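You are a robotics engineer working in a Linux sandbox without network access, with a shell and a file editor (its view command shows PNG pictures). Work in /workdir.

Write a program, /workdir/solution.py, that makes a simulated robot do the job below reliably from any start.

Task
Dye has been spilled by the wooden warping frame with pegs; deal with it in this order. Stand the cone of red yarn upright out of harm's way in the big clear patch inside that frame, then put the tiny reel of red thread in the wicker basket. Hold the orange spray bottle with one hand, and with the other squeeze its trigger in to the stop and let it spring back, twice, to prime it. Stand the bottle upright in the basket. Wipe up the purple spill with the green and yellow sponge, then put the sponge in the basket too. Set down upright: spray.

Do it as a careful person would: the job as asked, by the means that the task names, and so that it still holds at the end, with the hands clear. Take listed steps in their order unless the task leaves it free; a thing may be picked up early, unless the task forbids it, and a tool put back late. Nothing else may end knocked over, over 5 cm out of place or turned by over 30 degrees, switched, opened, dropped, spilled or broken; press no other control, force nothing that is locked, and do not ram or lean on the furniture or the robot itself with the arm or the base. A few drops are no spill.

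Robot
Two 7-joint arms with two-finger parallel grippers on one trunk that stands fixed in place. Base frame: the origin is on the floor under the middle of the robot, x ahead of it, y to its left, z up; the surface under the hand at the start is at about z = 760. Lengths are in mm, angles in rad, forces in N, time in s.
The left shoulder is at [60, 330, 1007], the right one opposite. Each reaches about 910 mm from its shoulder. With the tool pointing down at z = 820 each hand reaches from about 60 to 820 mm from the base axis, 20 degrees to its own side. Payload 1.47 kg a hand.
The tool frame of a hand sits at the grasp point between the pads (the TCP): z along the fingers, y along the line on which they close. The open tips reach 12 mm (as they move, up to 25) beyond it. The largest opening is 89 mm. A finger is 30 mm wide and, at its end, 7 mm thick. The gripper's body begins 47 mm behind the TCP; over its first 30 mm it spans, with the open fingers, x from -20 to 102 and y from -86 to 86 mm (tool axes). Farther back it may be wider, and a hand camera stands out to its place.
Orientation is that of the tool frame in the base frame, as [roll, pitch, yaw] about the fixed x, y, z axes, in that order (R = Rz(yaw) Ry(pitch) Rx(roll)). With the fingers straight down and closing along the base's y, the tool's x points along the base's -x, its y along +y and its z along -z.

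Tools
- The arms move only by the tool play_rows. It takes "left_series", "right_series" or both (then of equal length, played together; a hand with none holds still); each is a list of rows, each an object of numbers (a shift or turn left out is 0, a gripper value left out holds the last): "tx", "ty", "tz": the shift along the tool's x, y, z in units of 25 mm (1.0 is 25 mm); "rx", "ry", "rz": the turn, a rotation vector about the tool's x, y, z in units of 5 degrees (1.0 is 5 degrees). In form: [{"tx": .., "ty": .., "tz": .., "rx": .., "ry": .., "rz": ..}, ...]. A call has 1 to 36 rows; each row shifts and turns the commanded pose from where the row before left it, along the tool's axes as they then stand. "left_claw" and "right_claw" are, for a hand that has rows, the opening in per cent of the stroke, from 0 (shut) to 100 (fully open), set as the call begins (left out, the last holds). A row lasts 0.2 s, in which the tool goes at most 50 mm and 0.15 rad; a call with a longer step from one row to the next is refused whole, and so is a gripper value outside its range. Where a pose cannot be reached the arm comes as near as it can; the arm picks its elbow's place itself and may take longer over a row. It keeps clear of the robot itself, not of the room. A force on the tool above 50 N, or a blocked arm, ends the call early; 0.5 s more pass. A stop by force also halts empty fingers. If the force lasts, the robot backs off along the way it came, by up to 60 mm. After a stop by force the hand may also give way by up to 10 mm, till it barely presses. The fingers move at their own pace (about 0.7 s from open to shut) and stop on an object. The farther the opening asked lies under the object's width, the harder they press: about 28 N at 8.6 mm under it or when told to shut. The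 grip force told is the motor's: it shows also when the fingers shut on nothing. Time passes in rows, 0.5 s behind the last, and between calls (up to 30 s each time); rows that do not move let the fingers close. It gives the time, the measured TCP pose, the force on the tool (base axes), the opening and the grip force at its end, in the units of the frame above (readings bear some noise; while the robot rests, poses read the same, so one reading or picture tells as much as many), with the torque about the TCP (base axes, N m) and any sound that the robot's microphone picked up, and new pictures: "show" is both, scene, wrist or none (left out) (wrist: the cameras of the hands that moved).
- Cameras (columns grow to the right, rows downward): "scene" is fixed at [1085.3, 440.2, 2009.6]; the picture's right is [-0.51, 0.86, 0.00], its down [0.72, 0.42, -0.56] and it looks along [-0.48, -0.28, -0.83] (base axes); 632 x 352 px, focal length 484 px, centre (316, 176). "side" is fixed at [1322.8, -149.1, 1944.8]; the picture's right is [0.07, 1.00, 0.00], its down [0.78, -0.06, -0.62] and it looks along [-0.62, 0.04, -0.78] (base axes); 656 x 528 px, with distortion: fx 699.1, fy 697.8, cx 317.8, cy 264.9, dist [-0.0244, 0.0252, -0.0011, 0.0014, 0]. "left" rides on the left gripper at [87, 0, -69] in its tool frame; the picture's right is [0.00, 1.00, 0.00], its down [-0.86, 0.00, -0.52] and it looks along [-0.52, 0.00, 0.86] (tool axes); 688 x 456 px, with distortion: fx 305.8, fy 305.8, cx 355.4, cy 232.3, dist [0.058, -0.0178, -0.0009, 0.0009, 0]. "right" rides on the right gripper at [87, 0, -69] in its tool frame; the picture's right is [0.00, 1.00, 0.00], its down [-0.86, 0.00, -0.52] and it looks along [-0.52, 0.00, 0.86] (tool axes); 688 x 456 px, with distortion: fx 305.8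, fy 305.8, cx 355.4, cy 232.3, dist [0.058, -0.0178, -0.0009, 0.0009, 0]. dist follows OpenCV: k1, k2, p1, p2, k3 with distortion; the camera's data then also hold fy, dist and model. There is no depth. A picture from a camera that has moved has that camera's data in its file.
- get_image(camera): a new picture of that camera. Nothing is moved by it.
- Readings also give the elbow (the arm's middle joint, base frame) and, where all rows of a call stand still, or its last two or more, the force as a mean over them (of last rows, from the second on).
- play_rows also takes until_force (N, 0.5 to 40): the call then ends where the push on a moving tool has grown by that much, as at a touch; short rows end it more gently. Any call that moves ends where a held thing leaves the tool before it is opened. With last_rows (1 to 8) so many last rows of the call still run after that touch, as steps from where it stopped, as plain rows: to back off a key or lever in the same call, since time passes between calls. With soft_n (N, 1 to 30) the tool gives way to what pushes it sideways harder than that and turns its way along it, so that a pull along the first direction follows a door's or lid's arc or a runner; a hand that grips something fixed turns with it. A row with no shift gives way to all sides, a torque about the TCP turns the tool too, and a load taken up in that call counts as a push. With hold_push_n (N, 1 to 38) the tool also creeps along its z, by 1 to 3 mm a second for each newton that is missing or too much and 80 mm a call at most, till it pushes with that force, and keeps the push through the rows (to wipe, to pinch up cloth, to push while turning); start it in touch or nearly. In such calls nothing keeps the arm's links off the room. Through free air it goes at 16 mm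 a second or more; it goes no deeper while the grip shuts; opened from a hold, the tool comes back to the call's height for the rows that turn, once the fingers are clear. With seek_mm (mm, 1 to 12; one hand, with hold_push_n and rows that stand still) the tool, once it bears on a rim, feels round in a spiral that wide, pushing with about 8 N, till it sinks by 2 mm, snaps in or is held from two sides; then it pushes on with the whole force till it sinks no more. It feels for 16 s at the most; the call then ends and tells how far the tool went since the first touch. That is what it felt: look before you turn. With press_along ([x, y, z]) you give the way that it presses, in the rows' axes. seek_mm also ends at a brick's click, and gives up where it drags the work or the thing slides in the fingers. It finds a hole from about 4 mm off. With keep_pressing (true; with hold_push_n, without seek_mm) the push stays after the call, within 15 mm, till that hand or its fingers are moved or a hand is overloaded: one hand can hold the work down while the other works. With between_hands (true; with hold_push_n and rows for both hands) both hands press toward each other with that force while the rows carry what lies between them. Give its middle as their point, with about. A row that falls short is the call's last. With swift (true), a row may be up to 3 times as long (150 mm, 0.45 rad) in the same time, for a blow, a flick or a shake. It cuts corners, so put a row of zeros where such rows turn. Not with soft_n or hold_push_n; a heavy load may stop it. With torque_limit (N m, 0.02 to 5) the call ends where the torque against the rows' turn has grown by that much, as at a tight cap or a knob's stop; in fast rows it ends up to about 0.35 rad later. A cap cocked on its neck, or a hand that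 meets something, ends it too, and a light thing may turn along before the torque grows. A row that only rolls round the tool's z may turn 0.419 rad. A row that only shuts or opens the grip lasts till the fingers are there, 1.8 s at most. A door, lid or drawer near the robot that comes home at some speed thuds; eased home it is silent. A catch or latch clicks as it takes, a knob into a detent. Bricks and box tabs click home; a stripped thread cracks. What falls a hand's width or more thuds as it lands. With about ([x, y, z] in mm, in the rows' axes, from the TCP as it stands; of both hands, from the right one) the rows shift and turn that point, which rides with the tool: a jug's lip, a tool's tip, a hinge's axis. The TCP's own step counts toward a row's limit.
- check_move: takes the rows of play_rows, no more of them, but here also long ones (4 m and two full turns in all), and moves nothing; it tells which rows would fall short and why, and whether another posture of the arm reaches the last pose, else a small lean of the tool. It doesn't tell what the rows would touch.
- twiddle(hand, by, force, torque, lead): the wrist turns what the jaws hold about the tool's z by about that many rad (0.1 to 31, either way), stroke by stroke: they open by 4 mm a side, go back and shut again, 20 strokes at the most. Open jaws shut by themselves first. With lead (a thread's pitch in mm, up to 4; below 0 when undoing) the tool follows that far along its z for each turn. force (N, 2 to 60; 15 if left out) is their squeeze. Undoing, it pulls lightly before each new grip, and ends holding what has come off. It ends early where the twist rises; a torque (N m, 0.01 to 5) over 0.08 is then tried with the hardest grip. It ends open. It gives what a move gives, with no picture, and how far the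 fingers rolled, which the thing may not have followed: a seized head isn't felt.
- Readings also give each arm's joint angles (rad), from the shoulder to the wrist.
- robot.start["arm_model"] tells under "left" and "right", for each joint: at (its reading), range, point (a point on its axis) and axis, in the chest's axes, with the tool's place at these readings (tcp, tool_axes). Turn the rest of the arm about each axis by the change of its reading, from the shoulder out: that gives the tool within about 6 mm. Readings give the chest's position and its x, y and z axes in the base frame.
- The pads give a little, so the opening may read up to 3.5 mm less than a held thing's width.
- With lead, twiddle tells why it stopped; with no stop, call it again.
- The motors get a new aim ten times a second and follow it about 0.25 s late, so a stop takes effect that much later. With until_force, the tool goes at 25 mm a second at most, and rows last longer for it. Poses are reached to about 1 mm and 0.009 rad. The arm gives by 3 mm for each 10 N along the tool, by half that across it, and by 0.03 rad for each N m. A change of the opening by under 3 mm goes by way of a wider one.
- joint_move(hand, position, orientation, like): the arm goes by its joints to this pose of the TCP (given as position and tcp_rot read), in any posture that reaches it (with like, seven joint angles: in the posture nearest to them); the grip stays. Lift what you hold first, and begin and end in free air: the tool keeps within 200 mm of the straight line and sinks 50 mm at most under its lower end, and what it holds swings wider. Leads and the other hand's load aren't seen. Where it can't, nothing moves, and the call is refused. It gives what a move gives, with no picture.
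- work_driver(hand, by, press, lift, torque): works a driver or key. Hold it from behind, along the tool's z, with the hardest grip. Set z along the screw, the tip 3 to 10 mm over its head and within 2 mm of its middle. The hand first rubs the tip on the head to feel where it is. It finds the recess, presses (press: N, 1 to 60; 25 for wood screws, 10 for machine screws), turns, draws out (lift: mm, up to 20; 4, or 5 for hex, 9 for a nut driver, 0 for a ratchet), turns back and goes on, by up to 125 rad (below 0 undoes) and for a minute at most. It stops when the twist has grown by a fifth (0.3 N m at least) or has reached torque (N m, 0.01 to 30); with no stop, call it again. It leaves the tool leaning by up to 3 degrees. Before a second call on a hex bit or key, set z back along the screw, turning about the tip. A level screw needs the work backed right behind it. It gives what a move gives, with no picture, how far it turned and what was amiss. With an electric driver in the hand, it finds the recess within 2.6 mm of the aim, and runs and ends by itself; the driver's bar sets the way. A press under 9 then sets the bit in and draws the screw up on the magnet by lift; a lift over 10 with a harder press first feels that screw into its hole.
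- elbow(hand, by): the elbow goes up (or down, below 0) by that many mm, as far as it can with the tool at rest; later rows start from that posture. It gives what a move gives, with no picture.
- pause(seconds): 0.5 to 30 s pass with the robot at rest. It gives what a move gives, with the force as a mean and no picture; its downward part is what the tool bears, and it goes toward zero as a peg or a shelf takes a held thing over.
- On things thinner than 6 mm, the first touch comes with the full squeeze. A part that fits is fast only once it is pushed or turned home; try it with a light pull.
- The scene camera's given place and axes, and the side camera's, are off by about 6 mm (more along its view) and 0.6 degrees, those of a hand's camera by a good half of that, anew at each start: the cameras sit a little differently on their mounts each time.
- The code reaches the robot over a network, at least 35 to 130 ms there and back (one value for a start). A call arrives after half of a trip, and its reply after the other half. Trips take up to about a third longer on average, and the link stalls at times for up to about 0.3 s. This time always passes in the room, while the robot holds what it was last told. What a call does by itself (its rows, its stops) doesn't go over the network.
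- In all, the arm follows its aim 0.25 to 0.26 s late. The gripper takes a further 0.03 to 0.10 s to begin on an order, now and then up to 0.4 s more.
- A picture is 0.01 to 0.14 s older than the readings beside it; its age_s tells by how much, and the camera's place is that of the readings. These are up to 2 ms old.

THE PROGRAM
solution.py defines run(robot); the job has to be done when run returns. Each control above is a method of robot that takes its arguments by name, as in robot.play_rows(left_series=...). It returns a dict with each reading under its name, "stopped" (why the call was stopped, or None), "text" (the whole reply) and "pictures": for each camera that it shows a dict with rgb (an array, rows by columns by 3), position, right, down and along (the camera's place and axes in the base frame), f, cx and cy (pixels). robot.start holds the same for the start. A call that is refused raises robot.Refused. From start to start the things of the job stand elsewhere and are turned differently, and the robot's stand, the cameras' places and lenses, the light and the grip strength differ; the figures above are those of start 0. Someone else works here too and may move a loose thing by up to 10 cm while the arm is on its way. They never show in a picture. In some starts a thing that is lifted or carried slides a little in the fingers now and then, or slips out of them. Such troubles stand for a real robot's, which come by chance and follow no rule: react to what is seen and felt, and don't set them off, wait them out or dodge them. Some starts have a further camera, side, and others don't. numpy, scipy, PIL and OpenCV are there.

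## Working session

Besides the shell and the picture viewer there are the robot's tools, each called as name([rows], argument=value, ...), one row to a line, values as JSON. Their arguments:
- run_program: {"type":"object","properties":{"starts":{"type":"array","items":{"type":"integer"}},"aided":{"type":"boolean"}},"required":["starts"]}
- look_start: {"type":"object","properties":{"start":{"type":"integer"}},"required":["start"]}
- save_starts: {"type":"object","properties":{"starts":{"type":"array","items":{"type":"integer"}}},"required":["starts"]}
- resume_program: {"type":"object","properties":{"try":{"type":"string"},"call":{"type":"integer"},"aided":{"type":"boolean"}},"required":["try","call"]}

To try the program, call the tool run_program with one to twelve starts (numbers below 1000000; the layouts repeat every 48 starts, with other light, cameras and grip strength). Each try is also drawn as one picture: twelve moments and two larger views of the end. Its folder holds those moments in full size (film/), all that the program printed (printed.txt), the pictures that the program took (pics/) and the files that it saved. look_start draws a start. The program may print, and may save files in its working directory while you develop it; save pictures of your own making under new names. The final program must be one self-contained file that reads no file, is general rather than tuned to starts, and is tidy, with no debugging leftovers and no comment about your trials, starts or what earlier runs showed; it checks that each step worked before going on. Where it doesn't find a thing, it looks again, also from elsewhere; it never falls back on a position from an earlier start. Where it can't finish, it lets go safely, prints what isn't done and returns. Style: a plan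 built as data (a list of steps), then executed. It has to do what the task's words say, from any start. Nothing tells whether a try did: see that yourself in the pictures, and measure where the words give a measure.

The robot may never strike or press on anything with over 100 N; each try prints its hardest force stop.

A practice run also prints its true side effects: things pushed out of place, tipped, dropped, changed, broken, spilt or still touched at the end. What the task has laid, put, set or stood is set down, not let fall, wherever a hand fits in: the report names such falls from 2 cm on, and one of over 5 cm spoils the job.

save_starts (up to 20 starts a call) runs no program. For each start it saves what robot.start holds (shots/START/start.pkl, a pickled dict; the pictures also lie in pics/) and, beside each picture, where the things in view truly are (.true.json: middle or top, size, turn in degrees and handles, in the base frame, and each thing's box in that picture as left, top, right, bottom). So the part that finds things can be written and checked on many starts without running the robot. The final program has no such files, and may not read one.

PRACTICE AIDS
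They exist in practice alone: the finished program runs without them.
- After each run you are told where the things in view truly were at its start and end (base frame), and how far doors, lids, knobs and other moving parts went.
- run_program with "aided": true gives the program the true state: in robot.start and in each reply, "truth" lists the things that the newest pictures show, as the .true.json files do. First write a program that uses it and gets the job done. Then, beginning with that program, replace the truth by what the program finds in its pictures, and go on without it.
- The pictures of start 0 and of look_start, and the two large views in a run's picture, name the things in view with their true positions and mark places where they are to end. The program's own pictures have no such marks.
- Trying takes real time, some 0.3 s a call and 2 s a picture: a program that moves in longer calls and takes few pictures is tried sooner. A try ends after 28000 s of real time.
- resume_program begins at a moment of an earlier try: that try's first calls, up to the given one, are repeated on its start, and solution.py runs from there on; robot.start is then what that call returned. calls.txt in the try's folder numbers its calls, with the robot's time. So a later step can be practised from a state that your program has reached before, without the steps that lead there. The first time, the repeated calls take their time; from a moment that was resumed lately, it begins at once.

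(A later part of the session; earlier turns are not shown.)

```bash
cd /workdir; cat src/h_carry.py
```

```text
# --------------------------------------------------------------------------- taking and setting down

RELAY_COST = 130.0
LIFT = 15.0  # how high things are carried over bare table


def cheapest(options):
    return sorted(options, key=lambda option: option[0])


def crowding(points, bodies, way=Z, spare=0.0):
    """What it costs that points come near things, here and on their way out."""
    gap = clearance(points, bodies) + spare
    if 2.5 <= gap:
        gap = min(gap, clearance(np.vstack([points + back * way for back in (35, 75, 120, 170)]), bodies) + spare)
    return max(25 - gap, 0) ** 2 / 8 if 2.5 <= gap else np.inf


def goals_for(room, shape, entries):
    """Those of some (pose, cost) pairs at which a thing has room, and all that look alike, as arrays."""
    bodies = room.bodies(but=shape)
    costs = np.array([cost + crowding(placed(at, thing_points(shape)), bodies, spare=3) / 2 for at, cost in entries])
    poses = np.array([at for at, _ in entries])[costs < np.inf, None] @ shape.alike
    return poses.reshape(-1, 4, 4), np.repeat(costs[costs < np.inf], len(shape.alike))


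def ranked(room, arm, hold, goals, opening, count=1, bound=np.inf):
    """The few goals that cost least to come to with a hold, as (cost, pose)."""
    poses, costs = goals
    costs = costs + arm.strain(poses @ hold.tool)
    bodies = room.bodies(but=hold.shape)
    found = []
    for index in np.argsort(costs)[:400]:
        if costs[index] >= bound:
            break
        at = poses[index]
        cost = costs[index] + crowding(arm.points(at @ hold.tool, opening), bodies, hold.way_out(at))
        if cost < bound and hold.clears_floor(at):
            found = cheapest([*found, (cost, at)])[:count]
            bound = found[-1][0] if len(found) == count else bound
    return found


def placing(room, goals):
    """The need to set a thing down at one of the goals: a function that gives its cost for a hold."""
    def cost(arm, hold, bound=np.inf):
        return next((cost for cost, _ in ranked(room, arm, hold, goals, hold.grip.loose, bound=bound)), np.inf)
    return cost


def picks(room, shape):
    """The ways to come to a thing, as (cost, arm, hold, its pose), the cheapest first."""
    here = room.at[shape] @ shape.alike, np.zeros(len(shape.alike))
    return cheapest((cost + hold.grip.cost, arm, hold, at) for arm in room.arms for hold in holds_of(shape)
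                    for cost, at in ranked(room, arm, hold, here, hold.grip.opening))


def ways_to_take(room, shape, need):
    """The cheapest few ways to take a thing for a need, as (cost, arm, hold, its pose)."""
    ways = []
    for cost, arm, hold, at in picks(room, shape):
        bound = min([way[0] + 10 for way in ways], default=np.inf)
        if cost < bound and not hold.grip.sideways and (later := need(arm, hold, bound - cost)) < np.inf:
            ways.append((cost + later, arm, hold, at))
    return cheapest(ways)[:6]


def can_take(room, arm, hold, at, *then):
    """Ask the robot whether the arm reaches a thing, and some poses after it."""
    room.park(room.other(arm))
    tool = at @ hold.tool
    return arm.reaches([*room.route(arm, arm.aim, shifted(tool, 70 * hold.way_out(at)), None), tool, *then])


def take(room, arm, hold, at):
    """Come down on a thing, following it in the pictures, and close on it. Fail if it has been moved."""
    shape, tool, way = hold.shape, at @ hold.tool, hold.way_out(at)
    room.park(room.other(arm))
    arm.fingers(hold.grip.opening)
    room.travel(arm, shifted(tool, way * max(HIGH - tool[2, 3], 70) if way[2] > 0.7 else way * 70))
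    for back in (45, 0, 0):
        room.look(arm.side)
        if shape not in room.seen:
            return back_off(arm, way)
        now = min(room.at[shape] @ shape.alike @ hold.tool, key=lambda other: angle(other, tool))
        if distance(now, tool) > (25 if back else 10) or angle(now, tool) > 15:
            return back_off(arm, way)
        tool = now
        if back:
            arm.move(shifted(tool, way * ((arm.aim - tool)[:3, 3] @ way)))
        if distance(arm.at, shifted(tool, way * back)) > 2.5:
            arm.feel(shifted(tool, way * back))
    arm.fingers(hold.grip.squeeze)
    if not arm.grips(hold.grip):
        arm.let_go(hold.grip.opening)
        return back_off(arm, way)
    arm.hold = hold
    room.fallen.discard(shape)


def back_off(arm, way):
    arm.move(shifted(arm.aim, way * (max(HIGH - arm.aim[2, 3], 0) if way[2] > 0.7 else 60)), stride=15)


def above(room, arm, at):
    """The lowest pose of the tool over a goal in which the hand and its load are well clear."""
    hold, bodies = arm.hold, room.bodies()
    cloud = np.vstack([arm.points(at @ hold.tool, round(arm.width)), placed(at, thing_points(hold.shape))])
    rise = max([LIFT] + [rise + 15 for rise in range(0, 250, 15) if clearance(cloud + rise * Z, bodies) < 22])
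    return shifted(at @ hold.tool, rise * Z)


def set_down(room, arm, goals):
    """Carry what an arm holds to the best of the goals, lower it till it touches, and leave it there."""
    shape = arm.hold.shape
    room.park(room.other(arm))
    for look in range(4):
        options = ranked(room, arm, arm.hold, goals(room, shape), arm.hold.grip.loose, count=4)
        at = next((at for _, at in options if arm.reaches(
            [*room.route(arm, arm.aim, above(room, arm, at), arm.hold), at @ arm.hold.tool])), None)
        if at is None:
            raise Trouble(f"there is no room to set the {shape.name} down")
        over = above(room, arm, at)
        there = look and distance(arm.aim, over) < 30 and angle(arm.aim, over) < 20
        room.travel(arm, over)
        if there:
            break
        room.look(arm.side)
    lower(room, arm, at)


def lower(room, arm, at):
    """Lower what an arm holds toward a pose till it touches, or till the fingers could not open, and leave it."""
    shape, over, tool = arm.hold.shape, arm.aim, at @ arm.hold.tool
    height = shape.heights(at).min() - room.floor_at(shape.centre(at))
    hand, bodies = arm.points(tool, arm.hold.grip.loose), room.bodies()
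    depth = next((depth for depth in np.arange(0, height - 8, 2) if clearance(hand - depth * Z, bodies) < 0),
                 height + 20)
    if over[2, 3] < tool[2, 3] + 25 or not arm.move(shifted(tool, LIFT * Z), stride=5, until_force=4.0):
        arm.move(shifted(tool, -depth * Z), stride=2, until_force=3.0)
    if arm.at[2, 3] > tool[2, 3] + 18:
        arm.move(over, stride=10)
        raise Trouble(f"the {shape.name} met something on its way down")
    room.at[shape] = shifted(at, -height * Z)
    leave(room, arm)
    room.look(arm.side)


def leave(room, arm):
    """Open the fingers as far as there is room and draw back. A sponge that clings to them is gripped anew."""
    shape, grip, down = arm.hold.shape, arm.hold.grip, arm.aim
    way, bodies = arm.hold.way_out(room.at[shape]), room.bodies()
    opening = max(opening for opening in (grip.loose, (grip.loose + grip.opening) // 2, grip.opening)
                  if opening == grip.loose or crowding(arm.points(down, opening), bodies, way) < 45)
    arm.let_go(opening)
    for _ in range(3 * (shape is SPONGE)):
        arm.move(shifted(down, 55 * Z), stride=8)
        views = room.unhidden(shape, room.at[shape], [room.view(arm.side)])
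        if max((0, 12, 32, 44), key=lambda rise: settle(shape, shifted(room.at[shape], rise * Z), views)[1]) < 30:
            break
        arm.move(shifted(down, -8 * Z), stride=5, until_force=8.0)
        arm.fingers(grip.width + 6)
        arm.fingers(opening)
    back_off(arm, way)


def on_table(room, shape):
    """Goals on free table in front of the frame, where both hands can reach."""
    entries, bodies = [], room.bodies(but=shape)
    for x, y in product(range(-290, -100, 30), range(-210, 241, 30)):
        spot = placed(room.at[FRAME], np.array([x, y, 0]))
        if not (np.linalg.norm(room.dye - spot, axis=1) < 55).any():
            cost = np.hypot(x + 220, spot[1]) / 6 + FAR - clearance(spot + ring(30, 75), bodies)
            entries += [(shape.resting(spot, heading, rest), cost + 20 * index)
                        for index, rest in enumerate(shape.rests[:2 if shape is SPONGE else 1])
                        for heading in ([0] if shape.spins(rest) else range(0, shape.period, 30))]
    if not shape.leans(room.at[shape]) and (shape in (REEL, SPONGE) or upright(room, shape)):
        entries.append((room.at[shape], 400 if room.holder(shape) else np.inf))
    poses, costs = goals_for(room, shape, entries)
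    plain = [hold for hold in holds_of(shape) if abs(hold.tool[2, 2]) > 0.9]
    reach = [np.min([arm.strain(poses @ hold.tool) for hold in plain], axis=0) for arm in room.arms]
    return poses, costs + np.minimum(sum(reach), 200)


def upright(room, shape):
    return slant(room.at[shape][:3, 2]) < 8


def raisings(room, arm, hold, at):
    """The ways to stand a lying thing up with its foot on the table, as (cost, its poses), the easiest first."""
    shape, bodies = hold.shape, room.bodies(but=hold.shape)
    hinge, shares = unit(np.cross(at[:3, 2], Z)), np.linspace(0, 1, 13)
    options = []
    for yaw, x, y in product(range(-120, 121, 30), (0, -50, 50, 100), (0, -60, 60)):
        poses = [pose(at[:3, 3] + share * np.array([x, y, 0]),
                      turn(Z, share * yaw) @ turn(hinge, share * slant(at[:3, 2])) @ at[:3, :3]) for share in shares]
        poses = np.array([shifted(at, Z * (TABLE + 2 - shape.heights(at).min())) for at in poses])
        tool = poses[-1] @ hold.tool
        wrist = placed(tool, -WRIST_BEHIND * Z)
        cost = (arm.effort(poses @ hold.tool).max() + slant(-tool[:3, 2]) + abs(yaw) / 10 + np.hypot(x, y) / 8
                + max(330 - np.hypot(*wrist[:2]), 0) / 4 + max(room.at[FRAME][0, 3] - 280 - poses[-1, 0, 3], 0))
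        options.append((cost, poses))
    for cost, poses in takewhile(lambda option: option[0] < np.inf, cheapest(options)):
        hand = [arm.points(at @ hold.tool, hold.grip.loose) for at in poses[1:]]
        gap = min(clearance(np.vstack(hand + [hand[-1] + 60 * hold.way_out(poses[-1])]), bodies),
                  *[clearance(placed(at, thing_points(shape)), bodies) + 100 * (1 - share) ** 4
                    for at, share in zip(poses, shares)])
        if gap > 8:
            yield cost + (FAR - gap) ** 2 / 8, poses


def stand_up(room, shape):
    """Try the best way to stand up a thing that lies on the table; tell whether there was one."""
    if upright(room, shape) or shape.leans(room.at[shape]) or shape not in (CONE, BOTTLE):
        return False
    ways = [(cost + later + 60 * ((arm, hold) in room.tried), arm, hold, at, poses)
            for cost, arm, hold, at in picks(room, shape)[:20]
            for later, poses in islice(raisings(room, arm, hold, at), 3)]
    for _, arm, hold, at, poses in cheapest(ways):
        if can_take(room, arm, hold, at, *poses[1:] @ hold.tool):
            take(room, arm, hold, at)
            if arm.hold:
                room.tried.add((arm, hold))
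                tip_up(room, arm)
            return True
    return False


def tip_up(room, arm):
    """Stand up the lying thing that an arm has gripped. Where the arm cannot, it lays it down again."""
    hold, lying = arm.hold, arm.load_at()
    options = cheapest(islice(raisings(room, arm, hold, lying), 20))
    poses = next((poses for _, poses in options if arm.reaches(poses[1:] @ hold.tool)), lying[None])
    tools = poses @ hold.tool
    try:
        arm.move(*tools, stride=10)
    except Trouble:
        if not arm.hold:
            raise
        arm.move(*tools[np.argmin([angle(tool, arm.at) for tool in tools])::-1], stride=10)
        poses = [lying]
    lower(room, arm, poses[-1])


def take_for(room, shape, need):
    """Try the best way to take a thing for a need; tell whether there was one."""
    for _, arm, hold, at in ways_to_take(room, shape, need):
        if can_take(room, arm, hold, at):
            take(room, arm, hold, at)
            if arm.hold:
                arm.move(shifted(arm.aim, (LIFT + 2) * Z), stride=6)
            return True
    return False


def fetch(room, shape, need):
    """Get a thing into a hand in a way that meets a need, by way of the table if it must; give the arm."""
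    for _ in range(6):
        arm = room.holder(shape)
        if arm and need(arm, arm.hold) < np.inf:
            return arm
        if arm:
            set_down(room, arm, on_table)
        room.find(shape)
        if not (stand_up(room, shape) or take_for(room, shape, need)
                or take_for(room, shape, placing(room, on_table(room, shape)))):
            raise Trouble(f"there is no way to take the {shape.name}")
    raise Trouble(f"the {shape.name} could not be taken")
```

```bash
cd /workdir; cat src/i_steps.py src/j_plan.py; cat dev/debug.py dev/build.sh
```

```text
# ------------------------------------------------------------------------------------- the places

# The basket just takes all three things. Along the diagonal from the bottle's corner:
BOTTLE_OUT, SPONGE_OUT, REEL_ASIDE = 51.0, -23.0, 56.0


def in_patch(room, shape):
    """Goals in the clear patch of the frame."""
    return goals_for(room, shape, [(shifted(pose(room.patch), -X * nearer), nearer * 2) for nearer in (0, 10, 20)])


def diagonals(room):
    """Frames on the basket's floor with x toward each corner, and what the sponge would cost with the bottle there."""
    arm = room.nearest(room.at[BASKET][:3, 3])
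    reel = [(REEL.obstacles, room.at[REEL])] if REEL in room.at and not room.holder(REEL) else []
    for corner in range(45, 360, 90):
        frame = room.at[BASKET] @ pose(BASKET_FLOOR * Z, turn(Z, corner))
        tool = frame @ tool_pose((SPONGE_OUT - 7, 0, 50), 180, 0)
        cost = 2 * arm.strain(tool) + crowding(arm.points(tool, 74), [(FRAME.obstacles, room.at[FRAME])])
        sponge = placed(frame @ pose((SPONGE_OUT, 0, 12)), thing_points(SPONGE))
        yield frame, min(cost, 300.0) + 200 * (clearance(np.vstack([arm.points(tool, 74), sponge]), reel) < 0)


def in_basket(room, shape):
    """Goals in the basket that leave room for what is still to come."""
    entries = []
    for frame, later in diagonals(room):
        if shape is REEL:
            entries += [(frame @ REEL.resting(np.array([along, side * (REEL_ASIDE - short)]), heading, rest, 0),
                         later + 3 * short + along / 2 + 30 * (rest is not REEL.rests[0]))
                        for side, short, along, rest in product((1, -1), (0, 6, 12, 24), (0, 10), REEL.rests)
                        for heading in ([0] if REEL.spins(rest) else (0, 45, 90, 135))]
        elif shape is BOTTLE:
            entries += [(frame @ pose((BOTTLE_OUT - short, aside, 0), turn(Z, heading)), later + 6 * short)
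                        for short, aside, heading in product((0, 3, 8, 16), (0, -5, 5), (90, -90))]
        else:
            entries += [(frame @ SPONGE.resting(np.array([SPONGE_OUT + along, aside]), heading, rest, lift),
                         (lift - 7) * (1 if lift < 20 else 4))
                        for along, aside, heading, lift, rest in product(
                            (0, -3, 3, -7, 7), (0, -5, 5), (0, -12, 12), (7, 14, 25, 40), SPONGE.rests[:2])]
    return goals_for(room, shape, entries)


def stands_in_patch(room, shape):
    return upright(room, shape) and np.linalg.norm((room.at[shape][:3, 3] - room.patch)[:2]) < 45


def lies_in_basket(room, shape):
    return room.in_basket(shape.centre(room.at[shape]), margin=8)


def stands_in_basket(room, shape):
    return upright(room, shape) and lies_in_basket(room, shape)


# -------------------------------------------------------------------------------------- the steps

STROKES = 2
TRIGGER_IN = 52.0    # the opening over neck and trigger with the trigger at its stop
TRIGGER_FREE = 78.0
WIPE_PUSH = 6.0


def get_bearings(room):
    """Find the things, the frame with its clear patch, and the spill."""
    views = room.look("scene", *SIDES, pictures=room.robot.start["pictures"]) + room.survey()
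    for lookout in ((600, 100), (600, -200), (750, 0)):
        room.at[FRAME] = search_frame(views)
        close = [view for view in views if view.near]
        room.patch, free = clear_patch(room.at[FRAME], close)
        room.dye = spill_in(room, close)
        if quality(FRAME, room.at[FRAME], views) > 0.35 and free > 55:
            return
        views += room.look_at(np.array([*lookout, TABLE]))
    raise Trouble("the frame and its clear patch are not to be seen")


def spill_in(room, views):
    x, y = room.at[FRAME][:2, 3]
    return dye_in(views, (x - 330, x - 30), (y - 330, y + 330))


def put(room, shape, goals, is_there):
    room.find(BASKET)
    if not room.holder(shape):
        room.find(shape)
    if room.holder(shape) or not is_there(room, shape):
        set_down(room, fetch(room, shape, placing(room, goals(room, shape))), goals)
        room.find(shape)
        if not is_there(room, shape):
            raise Trouble(f"the {shape.name} is not where it was put")


def confirm(room, *placings):
    """Look everything over, and put back what is out of place. The reel may lie hidden in the basket."""
    room.survey()
    seen = room.seen
    room.look_at(room.at[BASKET][:3, 3], height=350)
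    for shape, goals, is_there in placings:
        if not (is_there(room, shape) and (shape in seen | room.seen or shape is REEL)):
            put(room, shape, goals, is_there)


def at_trigger(at, arm, ahead=10.5):
    """The level pose, camera beneath, in which an arm's fingers lie round the bottle's neck and trigger."""
    side = np.sign(at[:3, 1] @ (arm.shoulder - at[:3, 3]))
    return at @ tool_pose((ahead, 0, 157), 90 * side, -90)


def priming_places(room, arm, hold):
    """Poses just over the table in which one arm holds the bottle for the other, as (cost, pose)."""
    other, bodies = room.other(arm), room.bodies(but=BOTTLE)
    places = []
    for x, y, lift, heading in product((360, 400, 440), (0, 50, 100), (LIFT, 60), (0, 180)):
        at = pose((x, other.sign * y, TABLE + lift), turn(Z, heading))
        tool = at_trigger(at, other)
        gap = min(clearance(other.points(tool @ pose(-back * Z), 89), bodies) for back in (0, 80))
        cost = (arm.strain(at @ hold.tool) + other.effort(tool) + crowding(placed(at, thing_points(BOTTLE)), bodies)
                + 5 * (30 - gap) + np.hypot(x - 400, y - 80) / 10 + lift / 3)
        if gap > 12 and cost < np.inf:
            places.append((cost, at))
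    return cheapest(places)


def prime(room, shape):
    room.find(BASKET)
    into_basket = placing(room, in_basket(room, shape))

    def need(arm, hold, bound=np.inf):
        if slant(-hold.tool[:3, 2]) > 35 or arm is not room.nearest(room.at[BASKET][:3, 3]):
            return np.inf
        return next((cost + into_basket(arm, hold, bound) for cost, _ in priming_places(room, arm, hold)), np.inf)

    arm = fetch(room, shape, need)
    other = room.other(arm)
    room.park(other)
    room.travel(arm, priming_places(room, arm, arm.hold)[0][1] @ arm.hold.tool)
    other.fingers(89)
    ready = at_trigger(arm.load_at(), other, 14) @ pose(-90 * Z)
    other.move(shifted(ready, Z * (other.aim[2, 3] - ready[2, 3])), ready)
    try:
        while room.strokes < STROKES:
            views = [room.view(other.side)]
            at = fit(shape, arm.load_at(), views, shifts=(X, Z), turns=(), step=4)[0]
            if quality(shape, at, views) < 0.5:
                raise Trouble("the bottle is not where the hand should hold it")
            if distance(other.aim, at_trigger(at, other)) > 20:
                other.move(at_trigger(at, other, 14) @ pose(-60 * Z), stride=15)
                other.feel(at_trigger(at, other, 14))
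            other.move(at_trigger(at, other), stride=3)
            arm.check_grip()
            other.fingers(0)
            pressed = other.width
            arm.check_grip()
            other.fingers(TRIGGER_FREE)
            room.robot.pause(seconds=1.0)
            if abs(pressed - TRIGGER_IN) > 4:
                raise Trouble("the trigger did not go to its stop")
            room.strokes += 1
    finally:
        other.fingers(89)
        other.move(ready, stride=12)
        other.move(shifted(ready, 200 * Z))
        room.park(other)


def lanes(dye, heading, rest):
    """The sponge's poses at the ends of overlapping lanes that run across its length over the dye."""
    axes = turn(Z, heading)
    low, high = (dye @ axes).min(0), (dye @ axes).max(0)
    spread = max(high[0] - low[0] - 45, 10)
    middles = (low[0] + high[0]) / 2 + np.linspace(-spread, spread, int(spread / 32) + 2) / 2
    return np.array([SPONGE.resting(axes @ (x, y, 0), heading, rest) for index, x in enumerate(middles)
                     for y in (low[1] - 18, high[1] + 18)[::(-1) ** index]])


def best_lanes(room, arm, hold):
    """The cheapest lanes over the dye for a hold, as (cost, the tool's poses)."""
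    rest, bodies = SPONGE.rests[int(hold.tool[2, 2] > 0)], room.bodies(but=SPONGE)
    options = []
    for heading in range(0, 360, 30):
        ends = lanes(room.dye, heading, rest)
        cost = arm.strain(ends @ hold.tool).max() + len(ends)
        if cost < np.inf:
            cost += crowding(np.vstack([np.vstack([arm.points(at @ hold.tool, 41), placed(at, SPONGE.corners)])
                                        for at in ends[[0, 1, -2, -1]]]), bodies)
        options.append((cost, ends @ hold.tool))
    return min(options, key=lambda option: option[0])


def look_for_dye(room, middle, arm=None):
    views = room.look_at(middle, arm, height=290 if arm else 400)
    room.dye = spill_in(room, views + room.look(room.other(arm or room.nearest(middle)).side))


def wipe(room, shape):
    if not room.holder(shape):
        look_for_dye(room, room.dye.mean(0) if len(room.dye) else placed(room.at[FRAME], -170 * X))
    if not len(room.dye):
        raise Trouble("the spill is not to be seen")
    room.find(BASKET)
    into_basket = placing(room, in_basket(room, shape))
    middle = room.dye.mean(0)

    def need(arm, hold, bound=np.inf):
        cost = best_lanes(room, arm, hold)[0]
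        return cost + min(into_basket(arm, hold, RELAY_COST), RELAY_COST) if cost < bound else np.inf

    for _ in range(4):
        arm = fetch(room, shape, need)
        room.park(room.other(arm))
        first, *ends = best_lanes(room, arm, arm.hold)[1]
        room.travel(arm, shifted(first, 30 * Z))
        if not arm.move(shifted(first, -20 * Z), stride=3, until_force=3.0):
            raise Trouble("the sponge did not touch the table")
        ends = [shifted(end, Z * (arm.aim[2, 3] - end[2, 3])) for end in [*ends, *ends[-2::-1], first]]
        for end in ends:
            arm.move(shifted(end, Z * (arm.aim[2, 3] - end[2, 3])), stride=10, hold_push_n=WIPE_PUSH,
                     press_along=[float(value) for value in -arm.aim[2, :3]])
        arm.move(shifted(arm.aim, 40 * Z), stride=10)
        look_for_dye(room, middle, arm)
        if len(room.dye) * CELL ** 2 < 20:
            return
    raise Trouble("dye is left on the table")


# --------------------------------------------------------------------------------------- the plan

ATTEMPTS = 7

CONE_IN_PATCH = (CONE, in_patch, stands_in_patch)
REEL_IN_BASKET = (REEL, in_basket, lies_in_basket)
BOTTLE_IN_BASKET = (BOTTLE, in_basket, stands_in_basket)
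SPONGE_IN_BASKET = (SPONGE, in_basket, lies_in_basket)

PLAN = [
    ("find the things, the frame and the spill", get_bearings),
    ("stand the cone of red yarn in the frame's clear patch", put, *CONE_IN_PATCH),
    ("put the reel of red thread in the basket", put, *REEL_IN_BASKET),
    ("prime the spray bottle", prime, BOTTLE),
    ("stand the spray bottle in the basket", put, *BOTTLE_IN_BASKET),
    ("wipe up the spill", wipe, SPONGE),
    ("put the sponge in the basket", put, *SPONGE_IN_BASKET),
    ("see that all is still in place", confirm, CONE_IN_PATCH, REEL_IN_BASKET, BOTTLE_IN_BASKET, SPONGE_IN_BASKET),
]


def recover(room):
    """Free the empty hands and look at everything anew."""
    for arm in room.arms:
        if not arm.hold and arm.at[2, 3] < HIGH:
            arm.fingers(max(arm.width, 55))
            back_off(arm, Z)
    room.survey()


def carry_out(room, text, action, *details):
    for attempt in range(ATTEMPTS):
        try:
            if attempt:
                recover(room)
            action(room, *details)
            return True
        except (Trouble, room.robot.Refused) as trouble:
            print(f"{text}: {trouble}")
    return False


def withdraw(room):
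    """Set down whatever is still held, on free table or else right where it is, and take the hands away."""
    for arm in room.arms:
        with suppress(Trouble, room.robot.Refused):
            if arm.hold:
                set_down(room, arm, on_table)
        with suppress(Trouble, room.robot.Refused):
            if arm.hold:
                shape = arm.hold.shape
                arm.move(shifted(arm.aim, Z * (TABLE - 20 - shape.heights(arm.load_at()).min())),
                         stride=4, until_force=3.0)
                room.at[shape] = arm.load_at()
                leave(room, arm)
            room.park(arm)


def run(robot):
    room = Room(robot)
    done = len(list(takewhile(lambda step: carry_out(room, *step), PLAN)))
    withdraw(room)
    print("Not done: " + "; ".join(text for text, *_ in PLAN[done:]) if PLAN[done:] else "The job is done.")


# ======================================================================== DEV ONLY
import time as _time, traceback as _tb, sys as _sys
_plain_run = run
_MAX = 400
import builtins as _b
_notes=[]
def print(*a,**k):
    t=' '.join(map(str,a))
    if not t.startswith((' ','==','-')): _notes.append(f"#{_S['n']} {t.split(': ',1)[-1][:110]}")
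    elif 'check_move' in t[:22]: _notes.append(f"#{_S['n']} cm")
    _b.print(*a,**k)
_S = {"truth": {}, "n": 0, "clock": 0, "pics": 0, "looks": []}
def _true_poses(tr):
    out={}
    def c(n): return np.array(tr[n]['centre'],float)
    def up(shape,n,add=0):
        if n in tr and tr[n].get('tilt',0)<3:
            ax=turn(Z,tr[n]['yaw']+add); out[shape]=pose(c(n)-ax@shape.middle,ax)
    up(CONE,'small yarn cone'); up(REEL,'thread spool'); up(BASKET,'wicker basket'); up(BOTTLE,'stain remover spray',180)
    if 'sponge' in tr and 'corners' in tr['sponge']:
        k=np.array(tr['sponge']['corners'])[:,:2]; e=[k[1]-k[0],k[2]-k[1]]; e=max(e,key=np.linalg.norm)
        ax=turn(Z,np.degrees(np.arctan2(e[1],e[0]))); out[SPONGE]=pose(c('sponge')-ax@SPONGE.middle,ax)
    return out
_NAMES={CONE:'small yarn cone',REEL:'thread spool',BASKET:'wicker basket',BOTTLE:'stain remover spray',SPONGE:'sponge'}
def _r(v,n=0): return np.round(np.asarray(v,float),n).tolist() if n else np.round(np.asarray(v,float)).astype(int).tolist()
class _Log:
    def __init__(s, robot):
        s._r=robot; s.start=robot.start; s.Refused=robot.Refused
        _S['truth']={t['name']:t for t in robot.start.get('truth') or []}
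    def __getattr__(s, name):
        f=getattr(s._r,name)
        def call(**k):
            who=' <'.join(fr.name for fr in _tb.extract_stack()[-2:-6:-1] if fr.name not in ('play','<genexpr>','<listcomp>','w'))
            try: r=f(**k)
            except s.Refused as e:
                print('   REFUSED',name,e); raise
            _S['n']+=1
            if _S['n']>_MAX: raise RuntimeError('too many calls')
            if r.get('truth'): _S['truth'].update({t['name']:t for t in r['truth']}); _S['fresh']=list(_S.get('fresh',[]))+[t['name'] for t in r['truth']]
            _S['pics']+=name=='get_image'
            if name=='play_rows':
                for h in SIDES:
                    if h+'_series' in k:
                        ax=Rotation.from_euler('xyz',r[h+'_tcp_rot']).as_matrix()
                        o={a:(b if not isinstance(b,float) else round(b,1)) for a,b in k.items() if 'series' not in a and a!='press_along'}
                        print(f"  #{_S['n']} t={r.get('clock',0):.0f} {h[0]} {len(k[h+'_series'])}r {o or ''} at {_r(r[h+'_position'])} tilt {slant(-ax[:,2]):.0f} w {r[h+'_gripper_width']:.1f} g {r[h+'_grasp_force']:.0f} F {_r(r[h+'_contact_force'],1)} el {_r(r[h+'_elbow'])} [{who}]", ('STOP '+str(r['stopped'])[:110].replace('the force on the tool changed by as much as was asked; the commanded pose now lies on the row','touch')) if r['stopped'] else '', ' '.join(l for l in r['text'].split('\n') if 'sound' in l or 'heard' in l or 'microph' in l))
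            elif name=='check_move':
                if 'every row is in reach' not in r['text']: print(f"  #{_S['n']} check_move",r['text'][:400])
            elif name=='elbow': print(f"  #{_S['n']} elbow {k} -> {_r(r[k['hand']+'_elbow'])}",r['stopped'] or '')
            elif name=='get_image': print(f"  #{_S['n']} image {k['camera']} [{who}]")
            return r
        return call
_look=Room.look
def _dlook(room,*cams,**k):
    before={s:a for s,a in room.at.items()}; holds=[a.hold for a in room.arms]
    rec=dict(cams=cams,start=bool(k),first=_S['pics'],before={s.name:a for s,a in before.items()},arms=[(a.at,a.width,a.elbow,a.hold and (a.hold.shape.name,a.hold.shape.grips.index(a.hold.grip),a.hold.tool)) for a in room.arms])
    t=_time.process_time(); v=_look(room,*cams,**k)
    rec['truth']=dict(_S['truth']); rec['fresh']=set(_S.pop('fresh',())); rec['n']=_S['n']; _S['looks'].append(rec)
    T=_true_poses(_S['truth']); out=[]
    for s in LOOSE:
        arm=room.holder(s)
        if arm or s in room.seen:
            at=arm.load_at() if arm else room.at[s]; c=s.centre(at)
            txt=f"{s.name.split()[0 if s is not BOTTLE and s is not BASKET else 1]}{'*' if arm else ''}{_r(c)}"
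            if slant(at[:3,2])>3: txt+=f" sl{slant(at[:3,2]):.0f}"
            tt=_S['truth'].get(_NAMES[s])
            if tt and 'centre' in tt:
                txt+=f" e{_r(c-np.array(tt['centre']))}"
                if tt.get('tilt',0)>2: txt+=f" Tsl{tt['tilt']:.0f}"
            if s in T and len(s.alike)<5 and slant(at[:3,2])<3:
                d=np.degrees(np.arctan2(at[1,0],at[0,0])-np.arctan2(T[s][1,0],T[s][0,0])); txt+=f" a{(d+s.period/2)%s.period-s.period/2:.0f}"
            out.append(txt)
    print(f"     look {cams} {_time.process_time()-t:.1f}s:", '; '.join(out), 'HOLD CHANGED' if holds!=[a.hold for a in room.arms] else '', _S.pop('gain',''))
    return v
Room.look=_dlook
_ch=Room.check_hold
def _dch(room,arm,views):
    if views:
        shape,at=arm.hold.shape,arm.load_at(); x,y,z=arm.at[:3,:3].T
        now,score=fit(shape,at,views,shifts=(x,z),turns=(y,),pivot=arm.at[:3,3],step=4)
        _S['gain']=f"(refit {views[0].score(shape,at):.0f}->{score:.0f} q{quality(shape,at,views):.2f}->{quality(shape,now,views):.2f} d{_r(shape.centre(now)-shape.centre(at))} a{angle(now,at):.0f})"
    _ch(room,arm,views)
Room.check_hold=_dch
_carry=carry_out
def carry_out(room,text,*a):
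    print('==',text); t=_time.process_time(); r=_carry(room,text,*a)
    print('   done' if r else '   FAILED', f'cpu {_time.process_time()-t:.0f}s', 'dye',len(room.dye)*4, 'patch',room.patch is not None and _r(room.patch))
    return r
def run(robot):
    try: _plain_run(_Log(robot))
    except Exception as e: print('CRASH',repr(e),' <'.join(f'{fr.name}:{fr.lineno}' for fr in _tb.extract_tb(e.__traceback__)[::-1]))
    import pickle; pickle.dump(_S['looks'],open('looks.pkl','wb'))
    _b.print('-'*2560); _b.print(' | '.join(_notes)[:900])
#!/bin/bash
cd /workdir/src; cat [a-y]_*.py > /workdir/dev/sol.py
if [ "$1" = debug ]; then cat /workdir/dev/sol.py /workdir/dev/debug.py > /workdir/solution.py; fi
if [ "$1" = final ]; then cp /workdir/dev/sol.py /workdir/solution.py; fi
```

```bash
cd /workdir; ls runs | tail -12; cat dev/log.sh; grep -n "==" runs/019_start5/printed.txt; awk '/== prime/,/== stand the spray/' runs/019_start5/printed.txt | cut -c1-230
```

```text
013_start7
014_start7
015_start2
016_start7
017_start7
018_start7
019_start10
019_start11
019_start12
019_start5
019_start8
019_start9
#!/bin/bash
# log.sh run from to
grep -v " image " /workdir/runs/$1/printed.txt | sed -e 's/ el \[[^]]*\]//' -e "s/'until_force'/uf/" | awk -v a=${2:-0} -v b=${3:-9999} '{ if (match($0,/^  #[0-9]+/)) n=substr($0,4,RLENGTH-3)+0; if (n>=a && n<=b) print }' | sed -E "s, <[a-z_]+\],],; s,STOP stopped in row [0-9]+ .[a-z]+ hand.: the force on the tool ch.*,TOUCH," | cut -c1-${4:-270}
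1:== find the things, the frame and the spill
12:== stand the cone of red yarn in the frame's clear patch
37:== put the reel of red thread in the basket
68:== prime the spray bottle
170:== stand the spray bottle in the basket
182:== wipe up the spill
220:== put the sponge in the basket
241:== see that all is still in place
== prime the spray bottle
  #55 t=107 l 22r  at [351, 509, 1099] tilt 0 w 40.0 g 0 F [-0.4, 0.2, -0.2] el [95, 181, 1264] [move <travel <park]  
  #56 elbow {'hand': 'left', 'by': 27.59999999999991} -> [36, 227, 1283] 
  #57 image scene [view <look <_dlook <survey]
  #58 image left [view <look <_dlook <survey]
  #59 image right [view <look <_dlook <survey]
     look ('scene', 'left', 'right') 0.3s: cone[695, 97, 847] e[0, -3, 0]; bottle[257, -208, 782] sl95 e[-2, -5, 0] Tsl95; basket[348, 304, 804] e[-2, -4, 0] a1; sponge[285, 52, 776] e[-3, -6, 0] a-0; reel[372, 256, 790] e[-4, -2,
  #61 t=112 l 2r {'left_claw': 50.6} at [351, 509, 1099] tilt 0 w 45.3 g 0 F [-0.3, -0.9, -0.1] el [36, 227, 1283] [fingers <take <stand_up]  
  #62 t=119 l 31r  at [227, -260, 1033] tilt 5 w 45.3 g 0 F [-0.1, -0.4, 0.8] el [48, 106, 1206] [move <travel <take]  
  #63 image left [view <look <_dlook <take]
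     look ('left',) 0.1s: bottle[255, -203, 782] sl95 e[-4, 0, 0] Tsl95; sponge[285, 52, 776] e[-3, -6, 0] a-0  
  #64 t=120 l 1r  at [226, -256, 1033] tilt 5 w 45.3 g 0 F [-0.2, -0.9, 1.1] el [42, 111, 1205] [move <take <stand_up]  
  #65 t=128 l 36r {'until_force': 6.0} at [236, -244, 853] tilt 5 w 45.3 g 0 F [0.6, 0.8, 0.0] el [10, 98, 1189] [move <feel <take]  
  #66 t=129 l 3r {'until_force': 6.0} at [236, -242, 838] tilt 5 w 45.3 g 0 F [0.3, -0.2, 0.5] el [14, 97, 1183] [move <feel <take]  
  #67 image left [view <look <_dlook <take]
     look ('left',) 0.1s: bottle[256, -201, 782] sl95 e[-3, 2, 0] Tsl95  
  #68 t=132 l 9r {'until_force': 6.0} at [240, -238, 797] tilt 5 w 45.3 g 0 F [1.0, -0.4, 0.4] el [9, 84, 1168] [move <feel <take]  
  #69 image left [view <look <_dlook <take]
     look ('left',) 0.1s: bottle[255, -200, 782] sl95 e[-4, 3, 0] Tsl95  
  #70 t=134 l 2r {'left_claw': 0.0} at [240, -238, 797] tilt 5 w 32.6 g 25 F [-0.4, 0.0, 1.0] el [12, 84, 1168] [fingers <take <stand_up]  
  #72 t=140 l 28r  at [342, -104, 914] tilt 90 w 32.6 g 26 F [0.1, -0.8, -5.2] el [199, 166, 1215] [move <tip_up <stand_up]  
  #73 t=142 l 13r {'until_force': 3.0} at [342, -104, 911] tilt 90 w 32.6 g 26 F [0.0, -0.3, -4.0] el [203, 164, 1210] [move <lower <tip_up] STOP stopped in row 4 (left hand): the force on the tool changed by as much as was asked;
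  #74 t=143 l 2r {'left_claw': 50.6} at [342, -104, 912] tilt 90 w 45.2 g 0 F [0.8, 0.7, -0.6] el [203, 164, 1210] [fingers <let_go <leave]  
  #75 t=144 l 4r  at [377, -58, 911] tilt 90 w 45.2 g 0 F [-0.1, -0.4, -0.6] el [224, 168, 1199] [move <back_off <leave]  
  #76 image left [view <look <_dlook <lower]
     look ('left',) 0.6s: bottle[311, -132, 872] e[-2, 5, 0] a-8  
  #78 t=147 l 2r {'left_claw': 78.7} at [377, -58, 911] tilt 90 w 70.5 g 0 F [-0.2, -0.8, 0.8] el [224, 168, 1199] [fingers <take <take_for]  
  #79 t=152 l 20r  at [318, -140, 1044] tilt 10 w 70.1 g 0 F [0.6, -1.0, -0.7] el [88, 267, 1298] [move <travel <take]  
  #80 image left [view <look <_dlook <take]
     look ('left',) 0.1s: bottle[313, -140, 872] e[-1, -4, 0] a0; basket[348, 304, 804] e[-2, -4, 0] a1; sponge[286, 54, 776] e[-2, -4, 0] a1  
  #81 t=153 l 2r  at [321, -147, 1043] tilt 10 w 70.1 g 0 F [0.6, 0.6, 0.9] el [84, 252, 1292] [move <take <take_for]  
  #82 t=155 l 5r {'until_force': 6.0} at [319, -144, 1021] tilt 10 w 70.1 g 0 F [-0.2, 0.4, -0.2] el [86, 254, 1296] [move <feel <take]  
  #83 image left [view <look <_dlook <take]
     look ('left',) 0.1s: bottle[314, -140, 872] e[0, -4, 0] a-0; basket[348, 304, 804] e[-2, -4, 0] a1; sponge[290, 54, 776] e[2, -4, 0] a1  
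  #84 t=158 l 10r {'until_force': 6.0} at [319, -145, 977] tilt 10 w 70.1 g 0 F [0.5, -0.6, 0.2] el [84, 244, 1291] [move <feel <take]  
  #85 image left [view <look <_dlook <take]
     look ('left',) 0.2s: bottle[312, -138, 872] e[-2, -2, 0] a-0; basket[349, 304, 804] e[-1, -4, 0] a3; sponge[290, 54, 776] e[2, -4, 0] a1  
  #86 t=159 l 1r {'until_force': 6.0} at [319, -144, 974] tilt 10 w 70.1 g 0 F [-0.1, 0.5, 0.2] el [83, 242, 1292] [move <feel <take]  
  #87 t=160 l 2r {'left_claw': 0.0} at [319, -144, 974] tilt 10 w 24.2 g 26 F [0.2, 1.5, -0.5] el [83, 242, 1292] [fingers <take <take_for]  
  #88 t=161 l 3r  at [320, -143, 992] tilt 10 w 24.2 g 26 F [0.4, 0.3, -5.9] el [84, 249, 1292] [move <take_for <fetch]  
  #89 t=164 l 10r  at [441, -50, 989] tilt 10 w 24.2 g 26 F [0.0, -0.5, -4.9] el [98, 244, 1287] [move <travel <prime]  
  #90 t=165 r 2r {'right_claw': 100.0} at [351, -510, 1100] tilt 0 w 88.7 g 0 F [1.1, -0.5, 0.8] el [-19, -309, 1292] [fingers <prime <carry_out]  
  #91 t=169 r 17r  at [428, -140, 935] tilt 90 w 88.7 g 0 F [-0.2, 0.1, 0.6] el [182, -340, 1276] [move <prime <carry_out]  
  #92 image right [view <prime <carry_out <carry_out]
  #93 t=171 r 3r  at [430, -110, 927] tilt 90 w 88.7 g 0 F [-0.5, 0.3, -0.5] el [189, -333, 1274] [move <prime <carry_out]  
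  #94 t=174 r 13r {'until_force': 6.0} at [427, -48, 928] tilt 90 w 88.7 g 0 F [-1.1, -0.1, -0.4] el [185, -320, 1279] [move <feel <prime]  
  #95 t=175 r 2r  at [430, -48, 929] tilt 90 w 88.7 g 0 F [0.0, 0.4, 0.3] el [187, -318, 1276] [move <prime <carry_out]  
  #96 t=176 r 2r {'right_claw': 0.0} at [432, -50, 928] tilt 90 w 49.8 g 26 F [3.2, -4.1, 0.0] el [186, -317, 1273] [fingers <prime <carry_out]  heard: click
  #97 t=178 r 2r {'right_claw': 87.6} at [430, -48, 929] tilt 90 w 78.3 g 0 F [0.3, -0.1, 0.0] el [186, -313, 1279] [fingers <prime <carry_out]  
  #99 image right [view <prime <carry_out <carry_out]
  #100 t=181 r 4r  at [429, -50, 919] tilt 90 w 78.3 g 0 F [-0.3, 0.1, 0.2] el [193, -316, 1272] [move <prime <carry_out]  
  #101 t=182 r 2r {'right_claw': 0.0} at [431, -53, 920] tilt 90 w 34.7 g 26 F [5.0, -1.4, 0.1] el [192, -317, 1272] [fingers <prime <carry_out]  heard: click
  #102 t=185 r 2r {'right_claw': 87.6} at [433, -53, 920] tilt 90 w 77.8 g 0 F [-0.5, 0.6, -0.5] el [193, -314, 1273] [fingers <prime <carry_out]  
  #104 t=188 r 2r {'right_claw': 100.0} at [433, -53, 920] tilt 90 w 89.0 g 0 F [0.3, -0.2, 0.4] el [193, -314, 1273] [fingers <prime <carry_out]  
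  #105 t=190 r 8r  at [428, -138, 930] tilt 90 w 89.0 g 0 F [0.2, 0.1, -0.1] el [186, -339, 1278] [move <prime <carry_out]  
  #106 t=192 r 6r  at [428, -141, 1134] tilt 90 w 89.0 g 0 F [-0.7, 0.3, -0.8] el [40, -337, 1302] [move <prime <carry_out]  
  #107 t=195 r 15r  at [352, -509, 1098] tilt 0 w 89.0 g 0 F [0.0, 0.2, -1.0] el [-21, -305, 1294] [move <travel <park]  
prime the spray bottle: the trigger did not go to its stop
  #108 image scene [view <look <_dlook <survey]
  #109 image left [view <look <_dlook <survey]
  #110 image right [view <look <_dlook <survey]
     look ('scene', 'left', 'right') 0.2s: cone[695, 97, 847] e[0, -3, 0]; bottle*[425, -50, 879] sl4 e[0, 0, -10] Tsl5; basket[349, 304, 804] e[-1, -4, 0] a3; sponge[289, 55, 776] e[1, -3, 0] a1; reel[372, 256, 790] e[-4, -2, 0] 
  #111 t=198 l 4r  at [438, -50, 1000] tilt 14 w 24.2 g 26 F [-0.6, 0.1, -4.8] el [94, 258, 1297] [move <travel <prime]  
  #112 t=199 r 2r {'right_claw': 100.0} at [352, -509, 1098] tilt 0 w 89.0 g 0 F [-0.1, -0.1, 0.6] el [-21, -305, 1294] [fingers <prime <carry_out]  
  #113 t=203 r 17r  at [421, -140, 928] tilt 90 w 89.0 g 0 F [0.7, -0.3, -0.2] el [181, -342, 1278] [move <prime <carry_out]  
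  #114 image right [view <prime <carry_out <carry_out]
  #115 t=204 r 2r {'right_claw': 100.0} at [421, -140, 929] tilt 90 w 89.0 g 0 F [0.1, 0.5, 0.9] el [178, -341, 1277] [fingers <prime <carry_out]  
  #116 t=205 r 1r  at [424, -141, 933] tilt 89 w 89.0 g 0 F [-0.4, -0.5, -0.3] el [178, -339, 1278] [move <prime <carry_out]  
  #117 t=207 r 6r  at [426, -140, 1134] tilt 89 w 89.0 g 0 F [0.6, 0.2, 0.6] el [39, -337, 1305] [move <prime <carry_out]  
  #118 t=210 r 15r  at [347, -508, 1100] tilt 1 w 89.0 g 0 F [0.5, -1.2, 0.4] el [-27, -304, 1290] [move <travel <park]  
prime the spray bottle: the bottle is not where the hand should hold it
  #119 image scene [view <look <_dlook <survey]
  #120 image left [view <look <_dlook <survey]
  #121 image right [view <look <_dlook <survey]
     look ('scene', 'left', 'right') 0.2s: cone[695, 97, 847] e[0, -3, 0]; bottle*[428, -50, 888] e[0, 0, -10] a-0; basket[349, 304, 804] e[-1, -4, 0] a3; sponge[289, 55, 776] e[1, -3, 0] a-1; reel[372, 256, 790] e[-4, -2, 0]  (re
  #122 t=213 l 4r  at [440, -50, 999] tilt 14 w 24.2 g 26 F [-1.1, -0.4, -5.5] el [94, 253, 1293] [move <travel <prime]  
  #123 t=214 r 2r {'right_claw': 100.0} at [347, -508, 1100] tilt 1 w 89.0 g 0 F [0.0, 0.6, -0.6] el [-26, -305, 1290] [fingers <prime <carry_out]  
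  #124 t=218 r 17r  at [425, -141, 928] tilt 90 w 89.0 g 0 F [0.2, -0.4, 0.7] el [191, -341, 1274] [move <prime <carry_out]  
  #125 image right [view <prime <carry_out <carry_out]
  #126 t=219 r 2r {'right_claw': 100.0} at [424, -141, 929] tilt 90 w 89.0 g 0 F [-0.5, -0.1, -0.7] el [188, -342, 1276] [fingers <prime <carry_out]  
  #127 t=220 r 1r  at [426, -140, 932] tilt 90 w 89.0 g 0 F [-0.7, 0.2, 0.3] el [186, -342, 1275] [move <prime <carry_out]  
  #128 t=222 r 6r  at [427, -140, 1130] tilt 90 w 89.0 g 0 F [-0.9, 0.1, 0.7] el [48, -339, 1306] [move <prime <carry_out]  
  #129 t=225 r 15r  at [350, -508, 1102] tilt 0 w 89.0 g 0 F [0.2, 0.5, -0.1] el [-23, -309, 1294] [move <travel <park]  
prime the spray bottle: the bottle is not where the hand should hold it
  #130 image scene [view <look <_dlook <survey]
  #131 image left [view <look <_dlook <survey]
  #132 image right [view <look <_dlook <survey]
     look ('scene', 'left', 'right') 0.3s: cone[695, 97, 847] e[0, -3, 0]; bottle*[431, -50, 888] e[0, 0, -10] a0; basket[349, 304, 804] e[-1, -4, 0] a3; sponge[289, 55, 776] e[1, -3, 0] a-1; reel[372, 256, 790] e[-4, -2, 0]  (ref
  #133 t=228 l 4r  at [440, -51, 999] tilt 14 w 24.2 g 26 F [0.0, -0.7, -5.3] el [92, 253, 1294] [move <travel <prime]  
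  #134 t=229 r 2r {'right_claw': 100.0} at [350, -508, 1102] tilt 0 w 89.0 g 0 F [-0.7, -0.1, -0.3] el [-23, -309, 1294] [fingers <prime <carry_out]  
  #135 t=233 r 17r  at [424, -142, 934] tilt 90 w 89.0 g 0 F [0.0, 0.0, 0.5] el [185, -341, 1276] [move <prime <carry_out]  
  #136 image right [view <prime <carry_out <carry_out]
  #137 t=234 r 3r  at [426, -109, 938] tilt 90 w 89.0 g 0 F [0.2, -0.4, 0.3] el [176, -333, 1279] [move <prime <carry_out]  
  #138 t=237 r 12r {'until_force': 6.0} at [427, -50, 938] tilt 90 w 89.0 g 0 F [0.1, -1.1, -0.1] el [178, -316, 1280] [move <feel <prime]  
  #139 t=238 r 1r  at [427, -49, 940] tilt 90 w 89.0 g 0 F [0.3, -0.3, -0.5] el [176, -315, 1280] [move <prime <carry_out]  
  #140 t=240 r 2r {'right_claw': 0.0} at [430, -51, 940] tilt 90 w 50.1 g 26 F [4.8, -2.0, -0.6] el [177, -316, 1284] [fingers <prime <carry_out]  heard: click
  #141 t=242 r 2r {'right_claw': 87.6} at [430, -52, 939] tilt 90 w 77.8 g 0 F [0.3, -1.0, -0.4] el [177, -316, 1284] [fingers <prime <carry_out]  
  #143 t=245 r 2r {'right_claw': 100.0} at [431, -52, 939] tilt 90 w 88.7 g 0 F [0.2, 0.0, 0.0] el [177, -316, 1284] [fingers <prime <carry_out]  
  #144 t=247 r 8r  at [426, -140, 931] tilt 90 w 88.7 g 0 F [-1.0, -0.3, 0.3] el [186, -341, 1283] [move <prime <carry_out]  
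  #145 t=249 r 6r  at [427, -138, 1132] tilt 90 w 88.7 g 0 F [-0.1, -0.2, -0.2] el [42, -338, 1301] [move <prime <carry_out]  
  #146 t=253 r 15r  at [347, -512, 1097] tilt 0 w 88.7 g 0 F [0.0, 1.3, 0.4] el [-23, -307, 1290] [move <travel <park]  
   done cpu 5s dye 5632 patch [706, 97, 760]
== stand the spray bottle in the basket
```

```bash
cd /workdir; ls runs/019_start5/pics | head -100 | tr '\n' ' '; cat dev/pic.py dev/q3.py; grep -n "get_image" runs/019_start5/calls.txt | sed -n 20,45p
```

```text
000_left.json 000_left.png 000_right.json 000_right.png 000_scene.json 000_scene.png 000_side.json 000_side.png 007_scene.json 007_scene.png 008_left.json 008_left.png 009_right.json 009_right.png 014_left.json 014_left.png 018_left.json 018_left.png 020_left.json 020_left.png 028_left.json 028_left.png 035_left.json 035_left.png 038_scene.json 038_scene.png 039_left.json 039_left.png 040_right.json 040_right.png 045_left.json 045_left.png 050_left.json 050_left.png 052_left.json 052_left.png 059_left.json 059_left.png 068_left.json 068_left.png 072_scene.json 072_scene.png 073_left.json 073_left.png 074_right.json 074_right.png 079_left.json 079_left.png 084_left.json 084_left.png 086_left.json 086_left.png 094_left.json 094_left.png 099_left.json 099_left.png 102_left.json 102_left.png 104_left.json 104_left.png 113_right.json 113_right.png 121_right.json 121_right.png 131_scene.json 131_scene.png 132_left.json 132_left.png 133_right.json 133_right.png 137_right.json 137_right.png 143_scene.json 143_scene.png 144_left.json 144_left.png 145_right.json 145_right.png 149_right.json 149_right.png 155_scene.json 155_scene.png 156_left.json 156_left.png 157_right.json 157_right.png 161_right.json 161_right.png 176_left.json 176_left.png 184_left.json 184_left.png 188_right.json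 188_right.png 190_left.json 190_left.png 195_left.json 195_left.png 200_left.json 200_left.png from ov import *
import re
def picture(f):
    p=json.load(open(f.replace('.png','.json'))); p['rgb']=cv2.imread(f)[:,:,::-1].copy(); return p
def view_of(f): return View(picture(f),near='scene' not in f and 'side' not in f)
from ov import *
out=pickle.load(open('/workdir/runs/015_start2/out.pkl','rb'))
ims=[]
for r in out:
    p=r['pictures']['left']; tr={t['name']:t for t in r['truth']}
    T=true_poses(tr)[BOTTLE]
    a=np.array([p['right'],p['down'],p['along']]).T@np.array([[0,1,0],[-.857,0,-.515],[-.515,0,.857]]); tool=pose(np.array(p['position'])-a@CAMERA,a)
    v=View(p,True).without([(hand_parts(70),tool)],9)
    at,s=settle(BOTTLE,T,[v],step=4)
    print((at-T)[:3,3].round(1),angle(at,T),s,v.agreement(BOTTLE,at),[(c,int(m.sum()),round(float(v.match(c)[w][m]@v.open[w][m]/max(1,v.open[w][m].sum())),2)) for c,w,m in v.patches(BOTTLE,at)])
    im=overlay(v,straight(p),[(BOTTLE,at)])
    m=np.dstack([v.match('orange'),v.match('amber'),v.open*.5])
    ims.append(np.hstack([im[60:400,200:520],(m*255).astype(np.uint8)[60:400,200:520]]))
cv2.imwrite('r.png',np.hstack(ims[::2]))
63:63 119.2 s get_image
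67:67 129.4 s get_image
69:69 132.2 s get_image
76:76 144.5 s get_image
80:80 151.8 s get_image
83:83 154.7 s get_image
85:85 157.7 s get_image
92:92 169.3 s get_image
99:99 179.6 s get_image
108:108 195.6 s get_image
109:109 195.8 s get_image
110:110 195.9 s get_image
114:114 202.9 s get_image
119:119 210.5 s get_image
120:120 210.8 s get_image
121:121 211.0 s get_image
125:125 217.9 s get_image
130:130 225.5 s get_image
131:131 225.6 s get_image
132:132 225.8 s get_image
136:136 232.8 s get_image
149:149 258.0 s get_image
156:156 271.1 s get_image
160:160 282.0 s get_image
161:161 282.4 s get_image
166:166 296.9 s get_image
```

```bash
cd /workdir; python3 -c "
import cv2,numpy as np
d='runs/019_start5/pics/'
a=[cv2.imread(d+n+'.png') for n in ('113_right','121_right','132_left','137_right')]
cv2.imwrite('dev/r.png',np.vstack([np.hstack(a[:2]),np.hstack(a[2:])]))"
```

```text
(no output)
```

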